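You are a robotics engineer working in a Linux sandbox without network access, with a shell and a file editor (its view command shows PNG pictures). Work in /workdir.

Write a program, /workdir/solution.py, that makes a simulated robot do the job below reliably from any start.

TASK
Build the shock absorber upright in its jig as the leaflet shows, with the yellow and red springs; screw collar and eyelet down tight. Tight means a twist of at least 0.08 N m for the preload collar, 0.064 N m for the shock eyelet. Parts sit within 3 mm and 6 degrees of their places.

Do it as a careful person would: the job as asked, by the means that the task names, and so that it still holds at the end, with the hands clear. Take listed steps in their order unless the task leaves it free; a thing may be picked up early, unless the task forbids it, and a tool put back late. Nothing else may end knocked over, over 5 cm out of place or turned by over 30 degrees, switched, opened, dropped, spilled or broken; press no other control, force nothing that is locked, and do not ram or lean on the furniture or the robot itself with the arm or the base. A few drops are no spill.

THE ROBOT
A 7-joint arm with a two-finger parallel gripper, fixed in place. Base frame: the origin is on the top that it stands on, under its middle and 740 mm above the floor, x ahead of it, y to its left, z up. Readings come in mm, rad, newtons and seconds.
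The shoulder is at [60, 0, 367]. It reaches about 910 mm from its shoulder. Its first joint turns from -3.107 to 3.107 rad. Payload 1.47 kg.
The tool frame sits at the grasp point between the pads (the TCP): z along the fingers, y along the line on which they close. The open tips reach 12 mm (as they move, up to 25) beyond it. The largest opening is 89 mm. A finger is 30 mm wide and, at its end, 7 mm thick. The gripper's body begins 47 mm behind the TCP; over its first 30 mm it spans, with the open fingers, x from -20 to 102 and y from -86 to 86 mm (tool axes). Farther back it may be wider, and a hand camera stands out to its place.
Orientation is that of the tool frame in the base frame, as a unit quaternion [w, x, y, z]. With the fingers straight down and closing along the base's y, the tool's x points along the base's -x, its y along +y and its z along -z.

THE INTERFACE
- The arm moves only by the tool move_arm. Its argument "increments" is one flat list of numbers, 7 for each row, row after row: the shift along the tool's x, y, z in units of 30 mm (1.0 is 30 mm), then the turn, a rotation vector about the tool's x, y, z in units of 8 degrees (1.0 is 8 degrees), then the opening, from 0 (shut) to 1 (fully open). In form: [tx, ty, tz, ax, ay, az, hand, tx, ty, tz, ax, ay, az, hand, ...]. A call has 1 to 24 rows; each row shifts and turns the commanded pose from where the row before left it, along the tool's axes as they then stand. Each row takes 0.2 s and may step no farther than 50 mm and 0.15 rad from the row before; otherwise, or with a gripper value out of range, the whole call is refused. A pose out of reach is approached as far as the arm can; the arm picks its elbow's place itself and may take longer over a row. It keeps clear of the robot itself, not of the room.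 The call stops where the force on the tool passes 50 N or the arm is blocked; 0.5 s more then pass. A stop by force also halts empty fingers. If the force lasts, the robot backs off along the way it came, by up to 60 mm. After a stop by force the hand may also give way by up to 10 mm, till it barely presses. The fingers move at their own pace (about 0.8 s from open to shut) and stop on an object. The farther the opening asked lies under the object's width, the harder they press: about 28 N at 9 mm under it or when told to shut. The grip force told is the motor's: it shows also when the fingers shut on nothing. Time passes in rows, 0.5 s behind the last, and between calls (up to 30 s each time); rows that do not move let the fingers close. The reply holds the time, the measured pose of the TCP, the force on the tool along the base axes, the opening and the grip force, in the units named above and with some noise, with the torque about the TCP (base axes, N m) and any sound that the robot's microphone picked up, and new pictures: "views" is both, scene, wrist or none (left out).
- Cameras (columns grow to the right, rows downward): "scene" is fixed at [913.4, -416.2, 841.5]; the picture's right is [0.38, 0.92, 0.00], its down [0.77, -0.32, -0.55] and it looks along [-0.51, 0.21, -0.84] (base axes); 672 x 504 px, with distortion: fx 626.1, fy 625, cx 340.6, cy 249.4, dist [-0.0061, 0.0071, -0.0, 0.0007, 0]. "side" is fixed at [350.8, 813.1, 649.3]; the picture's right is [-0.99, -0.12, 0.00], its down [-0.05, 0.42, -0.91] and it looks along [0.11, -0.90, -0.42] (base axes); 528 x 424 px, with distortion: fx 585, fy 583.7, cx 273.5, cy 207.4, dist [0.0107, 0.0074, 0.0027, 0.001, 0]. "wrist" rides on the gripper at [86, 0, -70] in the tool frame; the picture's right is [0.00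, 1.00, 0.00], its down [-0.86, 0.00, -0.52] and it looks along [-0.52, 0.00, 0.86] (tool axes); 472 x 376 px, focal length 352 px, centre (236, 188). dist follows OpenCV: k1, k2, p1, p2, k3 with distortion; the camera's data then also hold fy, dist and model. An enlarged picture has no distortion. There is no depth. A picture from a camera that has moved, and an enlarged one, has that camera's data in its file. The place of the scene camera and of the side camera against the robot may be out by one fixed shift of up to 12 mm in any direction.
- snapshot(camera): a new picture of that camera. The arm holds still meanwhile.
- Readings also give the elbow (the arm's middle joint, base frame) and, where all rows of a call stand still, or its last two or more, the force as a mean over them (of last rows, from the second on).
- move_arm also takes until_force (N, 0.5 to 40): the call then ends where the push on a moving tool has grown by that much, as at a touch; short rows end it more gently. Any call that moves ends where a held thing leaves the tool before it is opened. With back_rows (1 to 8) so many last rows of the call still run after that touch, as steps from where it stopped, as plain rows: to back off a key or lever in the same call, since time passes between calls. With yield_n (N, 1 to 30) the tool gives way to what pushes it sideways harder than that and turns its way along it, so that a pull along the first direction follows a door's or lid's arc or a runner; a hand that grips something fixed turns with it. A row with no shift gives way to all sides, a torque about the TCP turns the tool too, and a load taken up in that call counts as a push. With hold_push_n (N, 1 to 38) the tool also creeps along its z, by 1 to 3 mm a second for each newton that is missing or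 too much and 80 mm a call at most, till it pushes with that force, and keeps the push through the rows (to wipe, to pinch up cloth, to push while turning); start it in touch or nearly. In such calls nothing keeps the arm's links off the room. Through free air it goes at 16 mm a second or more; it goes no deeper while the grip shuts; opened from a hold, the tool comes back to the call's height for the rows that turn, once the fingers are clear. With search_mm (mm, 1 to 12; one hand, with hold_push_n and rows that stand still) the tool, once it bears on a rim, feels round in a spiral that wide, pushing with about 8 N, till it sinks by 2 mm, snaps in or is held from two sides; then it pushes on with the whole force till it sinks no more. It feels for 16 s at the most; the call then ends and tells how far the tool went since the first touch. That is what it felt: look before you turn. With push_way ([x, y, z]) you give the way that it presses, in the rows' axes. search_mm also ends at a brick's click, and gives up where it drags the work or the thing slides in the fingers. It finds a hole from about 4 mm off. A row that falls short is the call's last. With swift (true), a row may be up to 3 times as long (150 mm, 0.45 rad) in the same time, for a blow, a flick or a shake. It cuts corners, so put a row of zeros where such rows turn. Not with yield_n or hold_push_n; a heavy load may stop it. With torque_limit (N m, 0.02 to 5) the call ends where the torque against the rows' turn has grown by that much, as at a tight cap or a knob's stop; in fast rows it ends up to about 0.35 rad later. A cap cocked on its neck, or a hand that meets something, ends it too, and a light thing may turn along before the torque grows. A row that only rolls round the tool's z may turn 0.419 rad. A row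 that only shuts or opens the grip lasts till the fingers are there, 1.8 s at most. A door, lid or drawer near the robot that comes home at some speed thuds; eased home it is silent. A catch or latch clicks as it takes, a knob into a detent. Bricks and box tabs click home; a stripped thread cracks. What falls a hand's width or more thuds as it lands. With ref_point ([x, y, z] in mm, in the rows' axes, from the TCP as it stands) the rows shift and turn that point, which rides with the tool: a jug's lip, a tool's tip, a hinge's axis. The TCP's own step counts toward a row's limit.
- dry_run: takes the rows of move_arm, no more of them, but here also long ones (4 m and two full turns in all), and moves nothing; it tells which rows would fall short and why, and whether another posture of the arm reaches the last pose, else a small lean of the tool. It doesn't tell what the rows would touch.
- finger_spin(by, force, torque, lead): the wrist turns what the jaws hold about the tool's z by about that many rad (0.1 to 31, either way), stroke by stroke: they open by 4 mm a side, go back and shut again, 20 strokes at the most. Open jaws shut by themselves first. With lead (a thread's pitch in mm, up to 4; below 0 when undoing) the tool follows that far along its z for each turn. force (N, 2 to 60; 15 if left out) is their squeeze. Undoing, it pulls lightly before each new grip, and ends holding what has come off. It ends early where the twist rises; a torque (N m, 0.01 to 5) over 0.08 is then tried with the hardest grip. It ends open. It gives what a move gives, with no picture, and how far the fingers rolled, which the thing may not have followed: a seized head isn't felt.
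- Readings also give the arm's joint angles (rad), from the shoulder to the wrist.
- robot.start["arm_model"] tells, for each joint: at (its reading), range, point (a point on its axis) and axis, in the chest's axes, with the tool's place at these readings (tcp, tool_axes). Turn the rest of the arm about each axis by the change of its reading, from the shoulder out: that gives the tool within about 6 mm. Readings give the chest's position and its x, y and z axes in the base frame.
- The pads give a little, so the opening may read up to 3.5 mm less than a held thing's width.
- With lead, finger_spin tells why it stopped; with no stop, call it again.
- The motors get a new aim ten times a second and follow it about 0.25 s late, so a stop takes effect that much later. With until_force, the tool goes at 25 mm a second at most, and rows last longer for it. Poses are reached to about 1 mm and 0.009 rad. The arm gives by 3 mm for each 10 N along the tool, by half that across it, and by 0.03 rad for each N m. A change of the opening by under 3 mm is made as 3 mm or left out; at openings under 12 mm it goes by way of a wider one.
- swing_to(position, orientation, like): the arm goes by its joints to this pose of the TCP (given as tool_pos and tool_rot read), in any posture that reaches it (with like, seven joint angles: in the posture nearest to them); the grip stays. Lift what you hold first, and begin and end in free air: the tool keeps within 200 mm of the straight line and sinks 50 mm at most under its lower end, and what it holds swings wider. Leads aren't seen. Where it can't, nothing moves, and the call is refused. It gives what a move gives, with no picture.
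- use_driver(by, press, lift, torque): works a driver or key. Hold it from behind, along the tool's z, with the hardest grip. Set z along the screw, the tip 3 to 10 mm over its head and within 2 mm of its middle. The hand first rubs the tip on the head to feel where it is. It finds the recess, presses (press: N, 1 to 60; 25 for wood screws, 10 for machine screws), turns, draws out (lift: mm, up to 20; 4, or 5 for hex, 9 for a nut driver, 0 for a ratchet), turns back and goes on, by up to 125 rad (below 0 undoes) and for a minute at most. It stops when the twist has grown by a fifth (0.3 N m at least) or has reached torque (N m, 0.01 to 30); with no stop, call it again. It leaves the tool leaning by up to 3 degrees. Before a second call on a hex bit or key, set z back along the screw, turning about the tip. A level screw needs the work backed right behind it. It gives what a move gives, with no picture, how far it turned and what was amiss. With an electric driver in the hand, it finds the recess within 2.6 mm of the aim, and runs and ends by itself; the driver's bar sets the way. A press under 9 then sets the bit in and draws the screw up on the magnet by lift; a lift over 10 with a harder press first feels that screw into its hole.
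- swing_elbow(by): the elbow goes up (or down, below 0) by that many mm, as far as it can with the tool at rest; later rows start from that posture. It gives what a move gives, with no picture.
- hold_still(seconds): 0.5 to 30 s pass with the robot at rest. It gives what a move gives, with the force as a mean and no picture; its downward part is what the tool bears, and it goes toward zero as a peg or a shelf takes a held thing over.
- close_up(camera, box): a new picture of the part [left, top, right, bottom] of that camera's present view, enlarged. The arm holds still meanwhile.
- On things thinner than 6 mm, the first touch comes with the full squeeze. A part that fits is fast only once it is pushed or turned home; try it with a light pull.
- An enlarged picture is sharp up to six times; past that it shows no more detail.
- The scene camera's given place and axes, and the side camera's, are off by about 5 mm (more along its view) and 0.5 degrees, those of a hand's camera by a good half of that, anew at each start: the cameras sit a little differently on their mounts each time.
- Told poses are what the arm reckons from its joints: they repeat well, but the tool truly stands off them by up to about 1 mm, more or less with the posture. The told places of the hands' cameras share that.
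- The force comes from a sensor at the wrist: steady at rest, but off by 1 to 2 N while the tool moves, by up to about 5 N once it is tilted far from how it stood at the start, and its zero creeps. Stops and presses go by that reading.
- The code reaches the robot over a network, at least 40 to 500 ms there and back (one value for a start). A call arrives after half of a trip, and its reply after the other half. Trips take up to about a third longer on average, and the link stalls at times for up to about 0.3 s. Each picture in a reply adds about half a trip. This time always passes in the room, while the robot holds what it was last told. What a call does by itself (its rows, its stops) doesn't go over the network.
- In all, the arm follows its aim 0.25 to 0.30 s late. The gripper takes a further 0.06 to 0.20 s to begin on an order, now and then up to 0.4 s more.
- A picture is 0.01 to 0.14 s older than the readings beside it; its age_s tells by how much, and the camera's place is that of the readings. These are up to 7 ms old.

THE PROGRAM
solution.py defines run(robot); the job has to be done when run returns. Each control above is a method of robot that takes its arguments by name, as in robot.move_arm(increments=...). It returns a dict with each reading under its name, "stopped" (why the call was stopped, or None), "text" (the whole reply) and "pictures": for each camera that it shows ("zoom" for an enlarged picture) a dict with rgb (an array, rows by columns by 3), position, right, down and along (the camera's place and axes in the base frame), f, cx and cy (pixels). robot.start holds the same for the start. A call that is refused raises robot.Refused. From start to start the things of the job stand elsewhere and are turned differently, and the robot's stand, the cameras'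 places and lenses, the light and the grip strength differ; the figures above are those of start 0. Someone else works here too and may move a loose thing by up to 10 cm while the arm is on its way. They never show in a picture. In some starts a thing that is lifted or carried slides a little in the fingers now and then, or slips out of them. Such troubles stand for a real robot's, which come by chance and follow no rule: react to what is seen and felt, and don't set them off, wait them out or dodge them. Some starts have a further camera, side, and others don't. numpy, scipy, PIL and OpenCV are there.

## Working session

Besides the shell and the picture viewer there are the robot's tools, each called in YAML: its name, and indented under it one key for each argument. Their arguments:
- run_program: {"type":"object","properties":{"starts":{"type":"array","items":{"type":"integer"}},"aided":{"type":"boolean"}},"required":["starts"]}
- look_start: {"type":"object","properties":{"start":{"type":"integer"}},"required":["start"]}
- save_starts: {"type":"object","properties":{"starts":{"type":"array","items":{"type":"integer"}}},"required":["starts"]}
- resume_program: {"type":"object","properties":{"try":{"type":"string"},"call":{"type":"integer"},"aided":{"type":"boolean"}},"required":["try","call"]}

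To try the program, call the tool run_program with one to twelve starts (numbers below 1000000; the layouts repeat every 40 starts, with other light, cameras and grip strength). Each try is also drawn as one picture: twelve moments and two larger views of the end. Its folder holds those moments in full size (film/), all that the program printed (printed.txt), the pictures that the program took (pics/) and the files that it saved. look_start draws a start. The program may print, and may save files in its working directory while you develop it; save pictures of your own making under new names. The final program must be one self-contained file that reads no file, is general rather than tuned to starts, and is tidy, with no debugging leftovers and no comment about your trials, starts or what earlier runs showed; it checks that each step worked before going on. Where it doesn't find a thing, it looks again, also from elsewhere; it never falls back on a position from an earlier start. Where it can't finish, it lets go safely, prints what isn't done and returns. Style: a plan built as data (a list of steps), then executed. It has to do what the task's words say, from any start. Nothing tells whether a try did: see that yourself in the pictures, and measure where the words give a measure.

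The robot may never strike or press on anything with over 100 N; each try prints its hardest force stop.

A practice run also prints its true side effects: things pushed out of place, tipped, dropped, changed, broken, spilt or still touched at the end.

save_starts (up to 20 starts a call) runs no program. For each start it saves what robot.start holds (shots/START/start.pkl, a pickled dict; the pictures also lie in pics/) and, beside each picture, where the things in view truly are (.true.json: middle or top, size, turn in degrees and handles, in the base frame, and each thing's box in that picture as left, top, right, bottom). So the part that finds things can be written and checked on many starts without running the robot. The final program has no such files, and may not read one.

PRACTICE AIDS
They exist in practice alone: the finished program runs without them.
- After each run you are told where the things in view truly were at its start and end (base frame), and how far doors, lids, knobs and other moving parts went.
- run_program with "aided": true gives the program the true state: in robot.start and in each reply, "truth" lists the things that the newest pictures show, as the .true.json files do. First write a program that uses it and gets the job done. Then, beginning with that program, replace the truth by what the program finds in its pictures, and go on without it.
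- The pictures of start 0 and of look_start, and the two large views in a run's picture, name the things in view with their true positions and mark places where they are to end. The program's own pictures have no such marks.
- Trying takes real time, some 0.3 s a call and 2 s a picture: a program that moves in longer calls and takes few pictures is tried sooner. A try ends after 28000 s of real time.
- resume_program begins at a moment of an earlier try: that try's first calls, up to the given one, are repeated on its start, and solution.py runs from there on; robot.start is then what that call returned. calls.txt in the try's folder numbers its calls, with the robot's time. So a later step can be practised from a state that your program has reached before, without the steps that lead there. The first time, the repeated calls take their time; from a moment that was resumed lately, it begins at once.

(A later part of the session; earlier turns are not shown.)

run_program:
  starts: [2,3,5,6,8,11,12,14,15,17,18,20]
  aided: true

```text
start 2: the program ran to its end; ended at 1097 s after 705 calls; force stops 0; side effects: none; picture: runs/033_start2/film.png
truly, at the start (base frame, mm): shock body middle [611.0, -348.0, 26.0], turned -135.0 degrees; short spring middle [644.0, -293.0, 26.0], turned 48.0 degrees; spring coupler middle [315.0, -343.0, 15.0], turned -35.0 degrees; long red spring middle [575.0, -233.0, 43.0], turned 24.0 degrees; spring cup middle [277.0, -115.0, 15.0], turned -36.0 degrees; preload collar middle [534.0, -161.0, 14.0], turned 27.0 degrees; shock eyelet middle [317.0, -47.0, 14.0], turned -107.0 degrees; shock leaflet middle [222.0, -473.0, 133.0], turned 139.0 degrees; shock jig middle [407.0, -300.0, 28.0], turned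 135.0 degrees; long green spring middle [240.0, -170.0, 43.0], turned 135.0 degrees; shock kit board middle [431.0, -276.0, 12.0], turned 135.0 degrees
truly, at the end (base frame, mm): shock body middle [407.0, -300.0, 115.0], turned 131.0 degrees; short spring middle [406.0, -300.0, 87.0], turned 8.0 degrees; spring coupler middle [406.0, -301.0, 107.0], turned -41.0 degrees; long red spring middle [407.0, -301.0, 145.0], turned -30.0 degrees; spring cup middle [406.0, -300.0, 182.0], turned -11.0 degrees; preload collar middle [407.0, -300.0, 67.0], turned -4.0 degrees; shock eyelet middle [407.0, -300.0, 207.0], turned -44.0 degrees; shock jig middle [407.0, -300.0, 28.0], turned 134.0 degrees; shock leaflet middle [222.0, -473.0, 133.0], turned 139.0 degrees; shock kit board middle [431.0, -276.0, 12.0], turned 135.0 degrees; long green spring middle [241.0, -170.0, 43.0], turned 135.0 degrees
Trouble: the fingers met something on the way to the yellow spring.
The shock absorber is built.

start 3: the program ran to its end; ended at 1173 s after 757 calls; force stops 0; side effects: none; picture: runs/033_start3/film.png
truly, at the start (base frame, mm): shock body middle [578.0, 136.0, 26.0], turned -90.0 degrees; short spring middle [518.0, -102.0, 22.0], turned 75.0 degrees; spring coupler middle [280.0, 73.0, 15.0], turned 159.0 degrees; long red spring middle [444.0, 188.0, 43.0], turned -83.0 degrees; spring cup middle [269.0, -43.0, 15.0], turned -46.0 degrees; preload collar middle [321.0, 200.0, 15.0], turned -41.0 degrees; shock eyelet middle [166.0, 219.0, 10.0], turned 58.0 degrees; shock jig middle [400.0, 25.0, 28.0], turned 180.0 degrees; shock kit board middle [400.0, 60.0, 12.0], turned 180.0 degrees; shock leaflet middle [416.0, -253.0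, 133.0], turned -177.0 degrees; long green spring middle [190.0, 0.0, 43.0], turned 180.0 degrees
truly, at the end (base frame, mm): shock body middle [400.0, 25.0, 115.0], turned 172.0 degrees; short spring middle [400.0, 25.0, 87.0], turned 94.0 degrees; spring coupler middle [400.0, 24.0, 107.0], turned 165.0 degrees; long red spring middle [400.0, 24.0, 145.0], turned -114.0 degrees; spring cup middle [401.0, 25.0, 182.0], turned -65.0 degrees; preload collar middle [400.0, 25.0, 67.0], turned -142.0 degrees; shock eyelet middle [400.0, 25.0, 207.0], turned -3.0 degrees; shock jig middle [400.0, 25.0, 28.0], turned 175.0 degrees; shock kit board middle [400.0, 60.0, 12.0], turned 180.0 degrees; shock leaflet middle [416.0, -253.0, 133.0], turned -177.0 degrees; long green spring middle [190.0, 0.0, 43.0], turned 180.0 degrees
Trouble: the collar is not screwed down tight.
The shock absorber is built.

start 5: the program ran to its end; ended at 1106 s after 628 calls; force stops 0; side effects: none; picture: runs/033_start5/film.png
truly, at the start (base frame, mm): shock body middle [578.0, 186.0, 26.0], turned -90.0 degrees; short spring middle [608.0, -30.0, 26.0], turned 171.0 degrees; spring coupler middle [535.0, 121.0, 15.0], turned 131.0 degrees; long red spring middle [199.0, 145.0, 43.0], turned -45.0 degrees; spring cup middle [487.0, -38.0, 15.0], turned 153.0 degrees; preload collar middle [230.0, 210.0, 15.0], turned -158.0 degrees; shock eyelet middle [343.0, 252.0, 14.0], turned 65.0 degrees; shock leaflet middle [376.0, -229.0, 133.0], turned 171.0 degrees; shock jig middle [400.0, 75.0, 28.0], turned 180.0 degrees; shock kit board middle [400.0, 110.0, 12.0], turned 180.0 degrees; long green spring middle [190.0, 50.0, 43.0], turned 180.0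 degrees
truly, at the end (base frame, mm): shock body middle [399.0, 75.0, 115.0], turned 176.0 degrees; short spring middle [399.0, 76.0, 87.0], turned -178.0 degrees; spring coupler middle [399.0, 76.0, 107.0], turned 114.0 degrees; long red spring middle [399.0, 77.0, 145.0], turned 107.0 degrees; spring cup middle [399.0, 76.0, 182.0], turned -150.0 degrees; preload collar middle [399.0, 75.0, 67.0], turned 125.0 degrees; shock eyelet middle [399.0, 75.0, 207.0], turned 0.0 degrees; shock jig middle [399.0, 75.0, 28.0], turned 179.0 degrees; shock kit board middle [400.0, 110.0, 12.0], turned 180.0 degrees; long green spring middle [190.0, 50.0, 43.0], turned 180.0 degrees; shock leaflet middle [376.0, -229.0, 133.0], turned 171.0 degrees
The shock absorber is built.

start 6: the program ran to its end; ended at 1219 s after 687 calls; force stops 0; side effects: none; picture: runs/033_start6/film.png
truly, at the start (base frame, mm): shock body middle [678.0, 136.0, 26.0], turned -90.0 degrees; short spring middle [642.0, -42.0, 26.0], turned -178.0 degrees; spring coupler middle [369.0, 67.0, 15.0], turned -50.0 degrees; long red spring middle [386.0, -44.0, 43.0], turned 126.0 degrees; spring cup middle [382.0, 200.0, 15.0], turned -78.0 degrees; preload collar middle [448.0, 201.0, 15.0], turned 50.0 degrees; shock eyelet middle [555.0, 175.0, 14.0], turned -27.0 degrees
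truly, at the end (base frame, mm): shock body middle [500.0, 25.0, 115.0], turned 176.0 degrees; short spring middle [499.0, 26.0, 87.0], turned -169.0 degrees; spring coupler middle [499.0, 25.0, 107.0], turned -41.0 degrees; long red spring middle [500.0, 26.0, 145.0], turned 145.0 degrees; spring cup middle [500.0, 25.0, 182.0], turned -97.0 degrees; preload collar middle [500.0, 25.0, 67.0], turned 19.0 degrees; shock eyelet middle [500.0, 25.0, 207.0], turned 1.0 degrees; shock jig middle [500.0, 25.0, 28.0], turned 179.0 degrees; shock leaflet middle [489.0, -225.0, 133.0], turned -177.0 degrees; shock kit board middle [500.0, 60.0, 12.0], turned 180.0 degrees; long green spring middle [290.0, 0.0, 43.0], turned 180.0 degrees
Trouble: the coupler slipped out of the fingers.
The shock absorber is built.

start 8: the program ran to its end; ended at 1053 s after 654 calls; force stops 0; side effects: none; picture: runs/033_start8/film.png
truly, at the start (base frame, mm): shock body middle [678.0, 286.0, 26.0], turned -90.0 degrees; short spring middle [646.0, 339.0, 26.0], turned 12.0 degrees; spring coupler middle [375.0, 214.0, 15.0], turned -176.0 degrees; long red spring middle [432.0, 17.0, 36.0], turned 171.0 degrees; spring cup middle [555.0, 348.0, 15.0], turned -70.0 degrees; preload collar middle [496.0, 85.0, 15.0], turned -97.0 degrees; shock eyelet middle [339.0, 393.0, 6.0], turned -90.0 degrees; long green spring middle [290.0, 150.0, 43.0], turned 180.0 degrees; shock jig middle [500.0, 175.0, 28.0], turned 180.0 degrees; shock kit board middle [500.0, 210.0, 12.0], turned 180.0 degrees
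truly, at the end (base frame, mm): shock body middle [499.0, 175.0, 115.0], turned 174.0 degrees; short spring middle [500.0, 175.0, 87.0], turned -31.0 degrees; spring coupler middle [499.0, 174.0, 107.0], turned -175.0 degrees; long red spring middle [499.0, 175.0, 145.0], turned -146.0 degrees; spring cup middle [499.0, 174.0, 182.0], turned -30.0 degrees; preload collar middle [499.0, 175.0, 67.0], turned -102.0 degrees; shock eyelet middle [499.0, 175.0, 207.0], turned 179.0 degrees; shock jig middle [500.0, 175.0, 28.0], turned 177.0 degrees; shock kit board middle [500.0, 210.0, 12.0], turned 180.0 degrees; shock leaflet middle [568.0, -91.0, 133.0], turned -179.0 degrees; long green spring middle [290.0, 150.0, 43.0], turned 180.0 degrees
The shock absorber is built.

start 11: the program ran to its end; ended at 1017 s after 666 calls; force stops 0; side effects: none; picture: runs/033_start11/film.png
truly, at the start (base frame, mm): shock body middle [678.0, 86.0, 26.0], turned -90.0 degrees; short spring middle [395.0, -131.0, 26.0], turned 151.0 degrees; spring coupler middle [689.0, -100.0, 15.0], turned 127.0 degrees; long red spring middle [264.0, 81.0, 43.0], turned -129.0 degrees; spring cup middle [305.0, -125.0, 15.0], turned 56.0 degrees; preload collar middle [500.0, 132.0, 15.0], turned -127.0 degrees; shock eyelet middle [433.0, 174.0, 6.0], turned -79.0 degrees; long green spring middle [290.0, -50.0, 43.0], turned 180.0 degrees; shock jig middle [500.0, -25.0, 28.0], turned 180.0 degrees; shock kit board middle [500.0, 10.0, 12.0], turned 180.0 degrees
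truly, at the end (base frame, mm): shock body middle [500.0, -25.0, 115.0], turned 176.0 degrees; short spring middle [500.0, -25.0, 87.0], turned -164.0 degrees; spring coupler middle [500.0, -25.0, 107.0], turned 98.0 degrees; long red spring middle [500.0, -26.0, 145.0], turned -120.0 degrees; spring cup middle [500.0, -25.0, 182.0], turned 112.0 degrees; preload collar middle [500.0, -25.0, 67.0], turned -165.0 degrees; shock eyelet middle [500.0, -25.0, 207.0], turned 1.0 degrees; shock jig middle [500.0, -25.0, 28.0], turned 179.0 degrees; shock kit board middle [500.0, 10.0, 12.0], turned 180.0 degrees; shock leaflet middle [391.0, -308.0, 133.0], turned 176.0 degrees; long green spring middle [290.0, -50.0, 43.0], turned 180.0 degrees
The shock absorber is built.

start 12: the program ran to its end; ended at 993 s after 632 calls; force stops 0; side effects: none; picture: runs/033_start12/film.png
truly, at the start (base frame, mm): shock body middle [678.0, 286.0, 26.0], turned -90.0 degrees; short spring middle [659.0, 68.0, 26.0], turned -109.0 degrees; spring coupler middle [482.0, 349.0, 15.0], turned -9.0 degrees; long red spring middle [507.0, 22.0, 18.0], turned 3.0 degrees; spring cup middle [238.0, 299.0, 15.0], turned -118.0 degrees; preload collar middle [386.0, 370.0, 12.0], turned 99.0 degrees; shock eyelet middle [295.0, 240.0, 14.0], turned -24.0 degrees; long green spring middle [290.0, 150.0, 43.0], turned 180.0 degrees; shock jig middle [500.0, 175.0, 28.0], turned 180.0 degrees; shock kit board middle [500.0, 210.0, 12.0], turned 180.0 degrees; shock leaflet middle [582.0, -122.0, 133.0], turned 177.0 degrees
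truly, at the end (base frame, mm): shock body middle [499.0, 175.0, 115.0], turned 176.0 degrees; short spring middle [499.0, 175.0, 87.0], turned -125.0 degrees; spring coupler middle [499.0, 176.0, 107.0], turned -40.0 degrees; long red spring middle [500.0, 176.0, 145.0], turned 73.0 degrees; spring cup middle [499.0, 175.0, 182.0], turned 161.0 degrees; preload collar middle [499.0, 175.0, 67.0], turned 62.0 degrees; shock eyelet middle [499.0, 175.0, 207.0], turned 1.0 degrees; shock jig middle [499.0, 175.0, 28.0], turned 179.0 degrees; shock kit board middle [500.0, 210.0, 12.0], turned 180.0 degrees; long green spring middle [290.0, 150.0, 43.0], turned 180.0 degrees; shock leaflet middle [582.0, -122.0, 133.0], turned 177.0 degrees
The shock absorber is built.

start 14: the program ran to its end; ended at 1048 s after 737 calls; force stops 0; side effects: none; picture: runs/033_start14/film.png
truly, at the start (base frame, mm): shock body middle [678.0, 286.0, 26.0], turned -90.0 degrees; short spring middle [754.0, 123.0, 26.0], turned 13.0 degrees; spring coupler middle [547.0, 84.0, 15.0], turned -97.0 degrees; long red spring middle [390.0, 120.0, 43.0], turned -43.0 degrees; spring cup middle [640.0, 194.0, 15.0], turned -23.0 degrees; preload collar middle [377.0, 223.0, 15.0], turned 41.0 degrees; shock eyelet middle [274.0, 343.0, 14.0], turned 102.0 degrees; shock leaflet middle [425.0, -107.0, 133.0], turned 166.0 degrees; shock jig middle [500.0, 175.0, 28.0], turned 180.0 degrees; long green spring middle [290.0, 150.0, 43.0], turned 180.0 degrees; shock kit board middle [500.0, 210.0, 12.0], turned 180.0 degrees
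truly, at the end (base frame, mm): shock body middle [498.0, 175.0, 115.0], turned 177.0 degrees; short spring middle [499.0, 176.0, 87.0], turned 63.0 degrees; spring coupler middle [499.0, 175.0, 107.0], turned -74.0 degrees; long red spring middle [499.0, 175.0, 145.0], turned -26.0 degrees; spring cup middle [498.0, 176.0, 182.0], turned -47.0 degrees; preload collar middle [498.0, 175.0, 67.0], turned 40.0 degrees; shock eyelet middle [498.0, 175.0, 207.0], turned 1.0 degrees; shock jig middle [498.0, 175.0, 28.0], turned 180.0 degrees; shock kit board middle [500.0, 210.0, 12.0], turned 180.0 degrees; long green spring middle [290.0, 150.0, 43.0], turned 180.0 degrees; shock leaflet middle [425.0, -107.0, 133.0], turned 166.0 degrees
Trouble: the arm was stopped: stopped in row 5: the held thing left the tool; the commanded pose is now the measured one.
Trouble: the collar slipped out of the fingers.
The shock absorber is built.

start 15: the program ran to its end; ended at 978 s after 638 calls; force stops 0; side effects: none; picture: runs/033_start15/film.png
truly, at the start (base frame, mm): shock body middle [628.0, 86.0, 26.0], turned -90.0 degrees; short spring middle [397.0, -149.0, 23.0], turned -82.0 degrees; spring coupler middle [570.0, -31.0, 15.0], turned 44.0 degrees; long red spring middle [537.0, 151.0, 43.0], turned 115.0 degrees; spring cup middle [406.0, 127.0, 15.0], turned -129.0 degrees; preload collar middle [510.0, -126.0, 15.0], turned 56.0 degrees; shock eyelet middle [317.0, 159.0, 14.0], turned -78.0 degrees; shock kit board middle [450.0, 10.0, 12.0], turned 180.0 degrees; shock jig middle [450.0, -25.0, 28.0], turned 180.0 degrees; long green spring middle [240.0, -50.0, 43.0], turned 180.0 degrees
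truly, at the end (base frame, mm): shock body middle [450.0, -26.0, 115.0], turned 176.0 degrees; short spring middle [450.0, -26.0, 87.0], turned -49.0 degrees; spring coupler middle [450.0, -26.0, 107.0], turned 29.0 degrees; long red spring middle [451.0, -27.0, 145.0], turned 89.0 degrees; spring cup middle [450.0, -26.0, 182.0], turned -149.0 degrees; preload collar middle [450.0, -26.0, 67.0], turned 63.0 degrees; shock eyelet middle [450.0, -26.0, 207.0], turned 180.0 degrees; shock jig middle [450.0, -26.0, 28.0], turned 178.0 degrees; shock kit board middle [450.0, 10.0, 12.0], turned 180.0 degrees; shock leaflet middle [361.0, -326.0, 133.0], turned 173.0 degrees; long green spring middle [240.0, -50.0, 43.0], turned 180.0 degrees
The shock absorber is built.

start 17: the program ran to its end; ended at 911 s after 629 calls; force stops 0; side effects: none; picture: runs/033_start17/film.png
truly, at the start (base frame, mm): shock body middle [611.0, -348.0, 26.0], turned -135.0 degrees; short spring middle [614.0, -269.0, 26.0], turned -141.0 degrees; spring coupler middle [272.0, -218.0, 15.0], turned -134.0 degrees; long red spring middle [323.0, -351.0, 43.0], turned -86.0 degrees; spring cup middle [384.0, -457.0, 11.0], turned 110.0 degrees; preload collar middle [441.0, -419.0, 15.0], turned 139.0 degrees; shock eyelet middle [392.0, -37.0, 14.0], turned -38.0 degrees; long green spring middle [240.0, -170.0, 43.0], turned 135.0 degrees; shock leaflet middle [160.0, -482.0, 133.0], turned 146.0 degrees; shock jig middle [407.0, -300.0, 28.0], turned 135.0 degrees; shock kit board middle [431.0, -276.0, 12.0], turned 135.0 degrees
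truly, at the end (base frame, mm): shock body middle [407.0, -299.0, 115.0], turned 131.0 degrees; short spring middle [408.0, -300.0, 87.0], turned -146.0 degrees; spring coupler middle [407.0, -300.0, 107.0], turned -164.0 degrees; long red spring middle [407.0, -300.0, 145.0], turned -84.0 degrees; spring cup middle [407.0, -300.0, 182.0], turned 136.0 degrees; preload collar middle [407.0, -299.0, 67.0], turned 123.0 degrees; shock eyelet middle [407.0, -299.0, 207.0], turned -44.0 degrees; shock jig middle [407.0, -299.0, 28.0], turned 134.0 degrees; shock kit board middle [431.0, -275.0, 12.0], turned 135.0 degrees; shock leaflet middle [160.0, -482.0, 133.0], turned 146.0 degrees; long green spring middle [241.0, -169.0, 43.0], turned 135.0 degrees
The shock absorber is built.

start 18: the program ran to its end; ended at 982 s after 655 calls; force stops 0; side effects: none; picture: runs/033_start18/film.png
truly, at the start (base frame, mm): shock body middle [628.0, 136.0, 26.0], turned -90.0 degrees; short spring middle [387.0, 173.0, 26.0], turned 105.0 degrees; spring coupler middle [564.0, 5.0, 15.0], turned 37.0 degrees; long red spring middle [301.0, -41.0, 43.0], turned 62.0 degrees; spring cup middle [304.0, 79.0, 15.0], turned 21.0 degrees; preload collar middle [488.0, -93.0, 14.0], turned -15.0 degrees; shock eyelet middle [354.0, 20.0, 14.0], turned -152.0 degrees; shock leaflet middle [384.0, -254.0, 133.0], turned -178.0 degrees; shock jig middle [450.0, 25.0, 28.0], turned 180.0 degrees; shock kit board middle [450.0, 60.0, 12.0], turned 180.0 degrees; long green spring middle [240.0, 0.0, 43.0], turned 180.0 degrees
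truly, at the end (base frame, mm): shock body middle [450.0, 26.0, 115.0], turned 177.0 degrees; short spring middle [449.0, 26.0, 87.0], turned 75.0 degrees; spring coupler middle [450.0, 26.0, 107.0], turned 34.0 degrees; long red spring middle [450.0, 26.0, 145.0], turned 92.0 degrees; spring cup middle [450.0, 26.0, 182.0], turned 30.0 degrees; preload collar middle [450.0, 26.0, 67.0], turned -6.0 degrees; shock eyelet middle [450.0, 26.0, 207.0], turned -179.0 degrees; shock jig middle [450.0, 26.0, 28.0], turned 179.0 degrees; shock kit board middle [450.0, 60.0, 12.0], turned 180.0 degrees; shock leaflet middle [384.0, -254.0, 133.0], turned -178.0 degrees; long green spring middle [240.0, 0.0, 43.0], turned 180.0 degrees
The shock absorber is built.

start 20: the program ran to its end; ended at 1043 s after 647 calls; force stops 0; side effects: none; picture: runs/033_start20/film.png
truly, at the start (base frame, mm): shock body middle [678.0, 236.0, 26.0], turned -90.0 degrees; short spring middle [391.0, 103.0, 26.0], turned 159.0 degrees; spring coupler middle [696.0, 77.0, 15.0], turned -74.0 degrees; long red spring middle [176.0, 247.0, 18.0], turned -90.0 degrees; spring cup middle [397.0, 296.0, 15.0], turned 117.0 degrees; preload collar middle [691.0, 304.0, 15.0], turned 43.0 degrees; shock eyelet middle [551.0, 284.0, 14.0], turned 103.0 degrees; long green spring middle [290.0, 100.0, 43.0], turned 180.0 degrees; shock jig middle [500.0, 125.0, 28.0], turned 180.0 degrees; shock kit board middle [500.0, 160.0, 12.0], turned 180.0 degrees; shock leaflet middle [455.0, -167.0, 133.0], turned 179.0 degrees
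truly, at the end (base frame, mm): shock body middle [500.0, 126.0, 115.0], turned 176.0 degrees; short spring middle [500.0, 126.0, 87.0], turned -179.0 degrees; spring coupler middle [500.0, 125.0, 107.0], turned -33.0 degrees; long red spring middle [501.0, 125.0, 145.0], turned 126.0 degrees; spring cup middle [500.0, 125.0, 182.0], turned 100.0 degrees; preload collar middle [500.0, 126.0, 67.0], turned 69.0 degrees; shock eyelet middle [500.0, 126.0, 207.0], turned 2.0 degrees; shock jig middle [500.0, 126.0, 28.0], turned 179.0 degrees; shock kit board middle [500.0, 160.0, 12.0], turned 180.0 degrees; long green spring middle [290.0, 100.0, 43.0], turned 180.0 degrees; shock leaflet middle [455.0, -167.0, 133.0], turned 179.0 degrees
The shock absorber is built.
```

```bash
cd /workdir; ls; wc -l src/*.py; cat build.py; cat src/90_plan.py
```

```text
base.py
build.py
dev
fv.py
lg.sh
lib.py
off.py
par.sh
pics
plan_test.py
runs
shots
show.sh
solution.py
src
start0
tmp
tools.py
tw.sh
  108 src/10_geometry.py
  173 src/20_shapes.py
   66 src/25_models.py
  232 src/30_vision.py
  180 src/35_search.py
   55 src/40_kinematics.py
  109 src/45_world.py
  244 src/50_arm.py
  179 src/60_scout.py
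   94 src/70_grips.py
  381 src/80_worker.py
   49 src/90_plan.py
 1870 total
import sys,glob
parts=sorted(glob.glob('src/*.py'))
txt=''.join(open(f).read() for f in parts)
open('lib.py','w').write(txt)
for extra in sys.argv[1:]: txt+='\n\n'+open(extra).read()
open('solution.py','w').write(txt.rstrip('\n')+'\n')
# ---------------------------------------------------------------- the plan

@dataclass(frozen=True)
class Step:
    text: str
    action: str
    arguments: tuple = ()


PLAN = [
    Step("find the kit's board", "scout.find_bench"),
    Step("check the wrist camera against the jig", "scout.calibrate_camera"),
    Step("find the parts", "scout.survey"),
    Step("stand the body in the jig", "assemble", ("body",)),
    Step("put the preload collar on", "assemble", ("collar",)),
    Step("screw the preload collar down tight", "tighten", ("collar", 0.08)),
    Step("put the yellow spring on", "assemble", ("yellow spring",)),
    Step("put the spring coupler on", "assemble", ("coupler",)),
    Step("put the red spring on", "assemble", ("red spring",)),
    Step("put the spring cup on", "assemble", ("cup",)),
    Step("see how the jig is turned", "scout.measure_jig"),
    Step("put the eyelet on", "assemble", ("eyelet",)),
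    Step("screw the eyelet down tight", "tighten", ("eyelet", 0.064)),
    Step("take the hand away", "stand_clear"),
]
MISHAPS = 4


def run(robot):
    worker, done, mishap = Worker(robot), set(), None
    for count in itertools.count():
        try:
            if mishap:
                worker.recover(mishap)
                done = {step for step in done if worker.still_holds(step)}
            for step in PLAN:
                if step not in done:
                    operator.attrgetter(step.action)(worker)(*step.arguments)
                    done.add(step)
            print("The shock absorber is built.")
            return
        except Exception as trouble:
            print(f"Trouble: {trouble}.")
            mishap = trouble
        if count == MISHAPS:
            break
        worker.stand_clear()
    print("Not done: " + "; ".join(step.text for step in PLAN if step not in done) + ".")
```

```bash
cd /workdir; cat src/80_worker.py
```

```text
# ---------------------------------------------------------------- choosing grips

class Planner:
    """Works out the ways in which the hand can grip, seat, set down and turn the parts."""

    def __init__(self, arm, world):
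        self.arm, self.world = arm, world

    def clear(self, options, opening, without, least):
        """The options whose paths leave the hand room; the tighter ones are made dearer."""
        if not options:
            return []
        poses = np.array([option.path for option in options])
        room = self.world.hand_clearance(poses.reshape(-1, 4, 4), opening, without, enough=10.0)
        room = room.reshape(poses.shape[:2]).min(1)
        return [replace(option, cost=option.cost + 0.1 * (10 - spare)) for option, spare in zip(options, room) if spare >= least]

    def ways_to_seat(self, name, in_hand, width):
        """Ways to bring a held part down on its seat; the detail is the part's turn on the seat."""
        seat, to_tool = self.world.seat(name), inverse(in_hand)
        heights = np.linspace(way_on(name) + 25, -1, 5)
        options = [Option(0, [seat @ shift(height * Z) @ spin @ to_tool for height in heights], spin)
                   for spin in symmetries(name) if (spin @ to_tool)[2, 2] < 0.3]
        return self.clear(options, width + 12, [name], 0.5)

    def free_spots(self, name):
        """Places on the board with much room round them and within easy reach."""
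        grid = flat_poses(np.arange(-230, 231, 20), np.arange(-100, 101, 20), [0.0])[:, :3, 3] + BOARD_TOP * Z
        spots = moved(self.world.poses["board"], grid)
        room = self.world.clearance(spots[:, None] + [[0, 0, 12], [0, 0, 70]], np.zeros(2), [name, *GROUND], 110.0)
        return spots[np.argsort(np.abs(norm(spots[:, :2]) - 470) / 8 - room)[[0, 6]]]

    def ways_to_set_down(self, name, in_hand, width):
        """Ways to set a held part down on a free spot, as nearly upright (or flat) as the grip allows."""
        points, options = moved(in_hand, SHAPES[name].surface(3)), []
        for spot, lean, bearing in itertools.product(self.free_spots(name), range(-60, 61, 4), range(0, 360, 45)):
            tool = frame(spot, -Z, heading(bearing * DEG)) @ turn(lean * DEG * Y)
            part, placed = tool @ in_hand, moved(tool, points)
            tool = shift([*(spot - part[:3, 3])[:2], BOARD_TOP - placed[:, 2].min()]) @ tool
            amiss = angle_between(part[:3, 2], Z)
            if name in REVERSIBLE:
                amiss = min(amiss, np.pi - amiss)
            if name in ("body", "eyelet") or isinstance(SHAPES[name], Spring):
                amiss = min(abs(amiss - np.pi / 2) + 0.1, amiss if name in REVERSIBLE else np.inf)
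            options.append(Option(4 * amiss + abs(lean) / 200, [raised_by(tool, 75), raised_by(tool, 15), tool]))
        options.sort(key=lambda option: option.cost)
        for first in range(0, len(options), 48):
            batch = self.clear(options[first:first + 48], width + 14, [name], 0.3)
            if batch:
                return batch
        return []

    def lift_for(self, name):
        """How far a part has to be lifted to be clear of what is round it."""
        if self.world.is_on_the_stack(name):
            return max(75, way_on(name) - self.world.seating_error(name)[1] + 15)
        return 75

    def ways_to_come_down(self, name, grip):
        """Ways to come down on a part with a grip; the detail is the grip and the opening to come with."""
        world, part = self.world, self.world.poses[name]
        if grip.level and not (name == "body" and world.is_on_the_stack(name)):
            part = frame(part[:3, 3], part[:3, 2], Z)
        tools = np.array([part @ spin @ grip.tool for spin in symmetries(name)])
        tools = tools[tools[:, 2, 2] < -0.4]
        things = [other for other in world.poses if other not in GROUND]
        tools = tools[world.hand_clearance(tools, grip.width, things, enough=2.0) > 0.7]
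        found, heights = [], (self.lift_for(name), 45, 14, 0)
        for margin, slanted, extra in ((16, False, 0), (8, False, 0.6), (16, True, 0.8), (8, True, 1.4)):
            opening = grip.width + margin
            options = [Option(grip.cost + extra + 0.8 * abs(tool[2, 1]),
                              [shift(h * (-tool[:3, 2] if slanted else Z)) @ tool for h in heights], (grip, opening))
                       for tool in tools[world.hand_clearance(tools, opening, things, enough=2.0) > 0.7]]
            found += self.clear(options, opening, [name, *GROUND], 1.0)
            if len(found) > len(tools) / 3:
                break
        return found

    def way_out(self, name, tool, width):
        """A shift by which the gripped part can be lifted without brushing anything, or None."""
        if self.world.is_on_the_stack(name):
            return self.lift_for(name) * self.world.seat(name)[:3, 2]
        load = moved(inverse(tool) @ self.world.poses[name], SHAPES[name].surface(6))
        for way in [Z, *(Z + slope * heading(bearing * DEG) for slope in (0.5, 1.2) for bearing in range(0, 360, 45))]:
            tools = [shift(height * way) @ tool for height in (14, 26, 40, 55, 75)]
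            if self.world.hand_clearance(tools, width, [name], load, 3.0).min() > (0.5 if way is Z else 2.5):
                return 75 * way
        return None

    def ways_to_grip(self, name, ways_onward):
        """Good ways to grip a part from which `ways_onward` can go on, with the cost of that added."""
        found, best = [], np.inf
        for grip in sorted(GRIPS[name], key=lambda grip: grip.cost):
            if grip.cost > best - 0.9:
                break
            options = [option for option in self.arm.rank(self.ways_to_come_down(name, grip))[:8]
                       if self.way_out(name, option.path[-1], grip.width) is not None]
            if options:
                in_hand = inverse(options[0].path[-1]) @ self.world.poses[name]
                for onward in self.arm.rank(ways_onward(name, in_hand, grip.width))[:1]:
                    found += [replace(option, cost=option.cost + onward.cost) for option in options]
                    best = min(best, options[0].cost + onward.cost)
        return sorted(found, key=lambda option: option.cost)[:30]

    def ways_to_turn(self, name):
        """Clockwise strokes round a threaded part's axis; the detail is that axis and the stroke's angle."""
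        thread = THREADS[name]
        axis = frame(on_axis(self.world.poses[name], BODY_HEIGHT + thread.grip_height), Z, self.world.poses["jig"][:3, 0])
        options = []
        for lean, stroke, spin in itertools.product(thread.leans, thread.strokes, symmetries(name)):
            poses = [axis @ turn(angle * DEG * Z) @ spin @ grip_pose(lean, 0, 0, 16) for angle in np.linspace(0, stroke, 9)]
            cost = abs(lean - thread.leans[0]) / 25 + (thread.strokes[0] - stroke) / 50
            options.append(Option(cost, [poses[0] @ shift(-60 * Z), poses[0] @ shift(-25 * Z), *poses], (axis, stroke)))
        options.sort(key=lambda option: option.cost)
        for first in range(0, len(options), 96):
            batch = self.clear(options[first:first + 96], thread.opening, [name], 2.5)
            if self.arm.rank(batch):
                return batch
        raise NoWay(f"there is no room to turn the {name}")


# ---------------------------------------------------------------- handling

# Offsets at which a part is tried on its seat, one after the other: along the camera's line of sight, and across it.
NUDGES = [(0, 0), (0, 0), (1, 0), (-1, 0), (0, 1), (0, -1), (2, 0), (-2, 0), (1, 1), (-1, -1), (-1, 1), (1, -1), (3, 0), (-3, 0)]


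class Worker:
    """Picks the parts up, puts them on the stack and screws them down."""

    def __init__(self, robot):
        self.world = World()
        self.arm = Arm(robot, self.world)
        self.scout = Scout(robot, self.arm, self.world)
        self.planner = Planner(self.arm, self.world)

    def pick(self, name, options):
        arm, shape, planned = self.arm, SHAPES[name], self.world.poses[name]
        if not options:
            raise NoWay(f"there is no room to grip the {name}")
        arm.set_opening(max(option.detail[1] for option in options))
        option = arm.enter(options)
        grip, opening = option.detail
        way_out = self.planner.way_out(name, option.path[-1], grip.width)
        arm.set_opening(opening)
        view = arm.picture(planned[:3, 3], norm(shape.high[1:]) + 14)
        score, part = fit(shape, planned, [view], (2, 2, 0.02, 1e-3, 1e-3, 1e-3), screens=self.scout.screens(name, planned[:3, 3]))
        if score < SURE - 0.15 or gap(part, planned)[0] > 5:
            raise Moved(f"the {name} is no longer where it was")
        above, _, near, goal = (part @ inverse(planned) @ T for T in option.path)
        self.scout.handled.add(name)
        if arm.go(near, step=5, until_force=7) or arm.go(goal, step=2, until_force=7):
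            if gap(arm.tool, goal)[0] > 2:
                arm.go(above)
                raise Trouble(f"the fingers met something on the way to the {name}")
        arm.set_opening(0)
        if abs(arm.width - grip.width + 1) > 4:
            arm.set_opening(opening)
            arm.go(above)
            raise Trouble(f"the fingers did not close on the {name} as they should")
        in_hand = inverse(arm.tool) @ part
        in_hand[1, 3] -= (inverse(arm.tool) @ goal @ [0, 0, 18, 1])[1]
        del self.world.poses[name]
        arm.carry(name, in_hand)
        arm.go_freely(shift(12 * unit(way_out)) @ goal, step=4)
        arm.go_freely(shift(way_out) @ goal, step=15)
        self.measure_in_hand()

    def measure_in_hand(self):
        """Sees how the part sits between the fingers, where it may have slid or swung."""
        name, in_hand = self.arm.load
        shape = SHAPES[name]
        view = self.arm.picture(moved(self.arm.tool, in_hand[:3, 3]), norm(shape.high[1:]) + 10).from_hand()
        sight = frame(view.eye, in_hand[:3, 3] - view.eye)[:3, :3]
        screens = [(other, inverse(self.arm.tool) @ T) for other, T in self.world.screens([], self.arm.tool[:3, 3], 60)]
        score, T = fit(shape, in_hand, [view], (2, 0.5, 0.2, 0.02, 0.1, 0.02), sight, (2, 1.2, 0.7, 0.45), screens)
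        slides = [shift([x, 0, z]) @ turn(angle * DEG * Y, 18 * Z) @ in_hand
                  for x in (-8, -4, 0, 4, 8) for z in (-4, 0, 4, 8) for angle in (-24, -12, 0, 12, 24)]
        slid_score, slid = best_fit(shape, slides, [view], freedom=(5, 0.7, 5, 0.04, 0.3, 0.04), screens=screens)
        if slid_score > score + 0.07:
            score, T = slid_score, slid
        if score < SURE - 0.15:
            raise Trouble(f"the {name} does not sit in the fingers as it should")
        self.arm.carry(name, T)

    def let_go(self, opening):
        name, in_hand = self.arm.load
        self.world.poses[name] = self.arm.tool @ in_hand
        self.arm.carry(None)
        self.arm.set_opening(opening)

    def set_down(self):
        """Sets the held part down on a free spot of the board."""
        arm, width = self.arm, self.arm.width
        above, near, goal = arm.enter(self.planner.ways_to_set_down(*arm.load, width)).path
        if not arm.go(near, step=5, until_force=5):
            arm.go(raised_by(goal, -2), step=2, until_force=4)
        self.let_go(width + 14)
        arm.go_freely(above, step=15)

    def measure_base(self, name):
        """Measures the jig or the body from either side of the pose that the hand is in."""
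        arm, world, base, middle = self.arm, self.world, base_of(name), self.arm.aim
        shape, guess = SHAPES[base], frame(world.poses[base][:3, 3], Z, world.poses["jig"][:3, 0])
        way_down = moved(guess, [shape.high[2] * Z, max(SEATS[name] + SHAPES[name].low[2] - 12, -20) * Z])
        views, screens = [], world.screens([base], guess[:3, 3], 60)
        sideways = unit(middle[:3, 1] * [1, 1, 0])

        def merit(tool):
            in_view = visible_outline(shape, guess, arm.view_from(tool), screens)[2].sum()
            return in_view * (200 + abs((tool - middle)[:3, 3] @ sideways))

        for side in (1, -1):
            stations = [shift(side * aside * sideways + back * np.cross(sideways, Z) + up * Z) @ middle
                        for aside, up in ((50, 10), (30, 0)) for back in (-40, -20, 0, 20, 40)]
            stations = sorted((T for T, spare in zip(stations, arm.room_at(stations)) if spare > 8), key=merit, reverse=True)
            station = next((T for T in stations if arm.reaches([middle, T])), middle)
            arm.go_freely(middle, station, station)
            views.append(arm.picture(way_down, 55 if base == "jig" else 28))
        arm.go_freely(middle)
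        if name == "eyelet":
            # Only the rod's tip shows by now; the cup round it tells where to expect it.
            seat = guess @ shift(SEATS["cup"] * Z)
            score, cup = best_fit(SHAPES["cup"], shifted(seat), views, freedom=(5, 5, 2, 0.02, 0.02, 1e-3))
            guess = shift((cup - seat)[:3, 3]) @ guess
            T = fit(shape, guess, views, (0.6, 0.6, 0.2, 1e-3, 1e-3, 1e-3), reaches=(1, 0.7, 0.45), screens=[(SHAPES["cup"], cup)])[1]
        else:
            freedom = (10, 10, 1, 1e-3, 1e-3, 1) if base == "jig" else (5, 5, 0.3, 0.01, 0.01, 1e-3)
            score, T = best_fit(shape, shifted(guess), views, freedom=freedom, screens=screens)
        if score < SURE - 0.1:
            raise Moved(f"the {base} is no longer where it was")
        world.move(base, T)

    def put_on(self, name):
        """Lowers the held part on to its seat by feel, trying again a little aside where it catches."""
        arm, world, width = self.arm, self.world, self.arm.width
        spin = arm.enter(self.planner.ways_to_seat(*arm.load, width)).detail
        self.measure_base(name)
        step, force, nudge = TOUCH.get(name, (2.5, 5, 0.7))

        def tool_at(height, aside=(0, 0, 0)):
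            return shift(aside) @ world.seat(name) @ shift(height * Z) @ spin @ inverse(arm.load[1])

        entry = start = way_on(name) + 4
        arm.go_freely(tool_at(entry + 10))
        self.measure_in_hand()
        arm.go_freely(tool_at(entry + 3))
        ahead = unit(np.cross(arm.tool[:3, 1], Z))
        for count, (u, v) in enumerate(NUDGES):
            aside = nudge * (u * ahead + v * np.cross(Z, ahead))
            arm.go_freely(tool_at(start, aside), step=3)
            arm.go(tool_at(-4.5, aside), step=step, until_force=force)
            height = (inverse(world.seat(name)) @ arm.tool @ arm.load[1])[2, 3]
            if height < (1.8 if count < 6 else 5.5):
                break
            start = min(entry, height + 4)
            arm.go_freely(raised_by(arm.aim, start - height), step=3)
            self.measure_in_hand()
        above = shift((entry + 20 - height) * world.seat(name)[:3, 2]) @ arm.aim
        if height >= 5.5:
            arm.go_freely(above, step=8)
            raise Trouble(f"the {name} does not go down on to its seat")
        if name == "eyelet" and height < -2.8:
            arm.go_freely(above, step=8)
            raise Moved("the rod is not where it was seen")
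        self.let_go(width + 13)
        arm.go_freely(above, step=15)
        arm.set_opening(FULL_OPENING)

    def fetch(self, name):
        """Picks a part up in a grip that can seat it, first laying it elsewhere if there is none."""
        for _ in range(3):
            options = self.planner.ways_to_grip(name, self.planner.ways_to_seat)
            if options:
                return self.pick(name, options)
            self.pick(name, self.planner.ways_to_grip(name, self.planner.ways_to_set_down))
            self.set_down()
            self.scout.locate(name)
        raise NoWay(f"there is no grip by which the {name} can be put on")

    def assemble(self, name):
        """Puts a part on the stack and checks that it sits there."""
        if not self.arm.load:
            self.scout.locate(name)
            if not self.world.is_seated(name):
                self.fetch(name)
        if self.arm.load:
            self.put_on(name)
            self.scout.locate(name)
        if not self.world.is_seated(name):
            raise Trouble(f"the {name} does not sit as it should")
        self.world.stack.append(name)
        self.world.turned.pop(name, None)

    def twist(self, axis):
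        """The torque that the hand feels about an axis, against a clockwise turn."""
        lever = (self.arm.tool - axis)[:3, 3] / 1000
        return (self.arm.torque + np.cross(lever, self.arm.force)) @ axis[:3, 2]

    def screw_down(self, name, torque):
        """Turns a part in strokes till it resists with this torque. Tells whether it came to that."""
        arm, turned, thread = self.arm, self.world.turned, THREADS[name]
        full = 360 * TRAVEL[name] / thread.pitch
        arm.set_opening(thread.opening)
        option = arm.enter(self.planner.ways_to_turn(name))
        axis, stroke = option.detail
        end = option.path[2]

        def sweep(start, stop):
            """Turns the hand between two places of the stroke, given in degrees before its end."""
            angles = np.linspace(start, stop, int(np.ceil(abs(stop - start) / 7.5)) + 1)[1:]
            stopped = arm.go(*(raised_by(axis, thread.pitch * a / 360) @ turn(a * DEG * Z) @ inverse(axis) @ end for a in angles))
            if stopped or gap(arm.aim, arm.tool)[1] > 4 * DEG:
                raise Trouble(f"the hand could not follow the {name} round")

        if arm.go(end, step=5, until_force=7):
            arm.go(option.path[0])
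            raise Trouble(f"the fingers met something on the way to the {name}")
        # The sensor's zero depends on how the hand is turned, so it is noted along an empty stroke.
        angles = np.arange(0, stroke + 1, thread.piece)
        idle = [self.twist(axis)]
        for start, stop in zip(angles, angles[1:]):
            sweep(start, stop)
            idle.append(self.twist(axis))
        angle = stroke
        regrip = stroke if name == "collar" else min(20 + (yaw_of(inverse(axis) @ self.world.poses[name]) / DEG - 20) % 180, stroke)
        twist = firm = 0
        limit = max(turned.setdefault(name, 0), full) + 400
        while firm < thread.readings and turned[name] < limit:
            sweep(angle, regrip)
            arm.aim = halfway(arm.aim, arm.tool)
            angle, regrip = regrip, stroke
            creep = self.twist(axis) - np.interp(angle, angles, idle)
            arm.set_opening(0)
            if abs(arm.width - thread.width) > 4:
                break
            while angle > 0 and twist < HARD_STOP and (name == "eyelet" or firm < thread.readings):
                step = min(angle, 5 if twist > thread.near or -40 <= turned[name] - full < 120 else thread.piece)
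                sweep(angle, angle - step)
                angle, turned[name] = angle - step, turned[name] + step
                twist = self.twist(axis) - creep - np.interp(angle, angles, idle)
                firm = thread.readings if twist >= HARD_STOP else (firm + 1) * (twist > torque)
            arm.set_opening(thread.opening)
        arm.set_opening(thread.opening)
        arm.go_freely(arm.aim @ shift(-60 * Z), step=15)
        arm.set_opening(FULL_OPENING)
        return firm >= thread.readings

    def tighten(self, name, torque):
        """Screws a part down with well over the torque asked, and checks that it went all the way."""
        world = self.world
        resisted = self.screw_down(name, 2.2 * torque)
        self.scout.locate(name)
        if not resisted or not world.is_seated(name) or world.seating_error(name)[1] > 1.5 - TRAVEL[name]:
            raise Trouble(f"the {name} is not screwed down tight")
        world.tight.add(name)

    def stand_clear(self):
        """Sets down what the hand still holds and lifts the hand well above the work."""
        if self.arm.load:
            self.arm.rise_to(300)
            self.set_down()
        self.arm.rise_to(330)

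    def recover(self, trouble):
        """After a mishap: frees the hand, unless only the stack has moved, and looks at everything afresh."""
        self.arm.go(*[self.arm.aim] * 3)
        if self.arm.load and not isinstance(trouble, Moved):
            self.stand_clear()
        if not self.arm.load:
            self.arm.set_opening(max(self.arm.opening, 50))
        self.arm.rise_to(260)
        if self.scout.calibrated:
            self.scout.survey()

    def still_holds(self, step):
        """Whether what a step achieved is still so."""
        names = {"assemble": self.world.stack, "tighten": self.world.tight}.get(step.action)
        return names is None or step.arguments[0] in names
```

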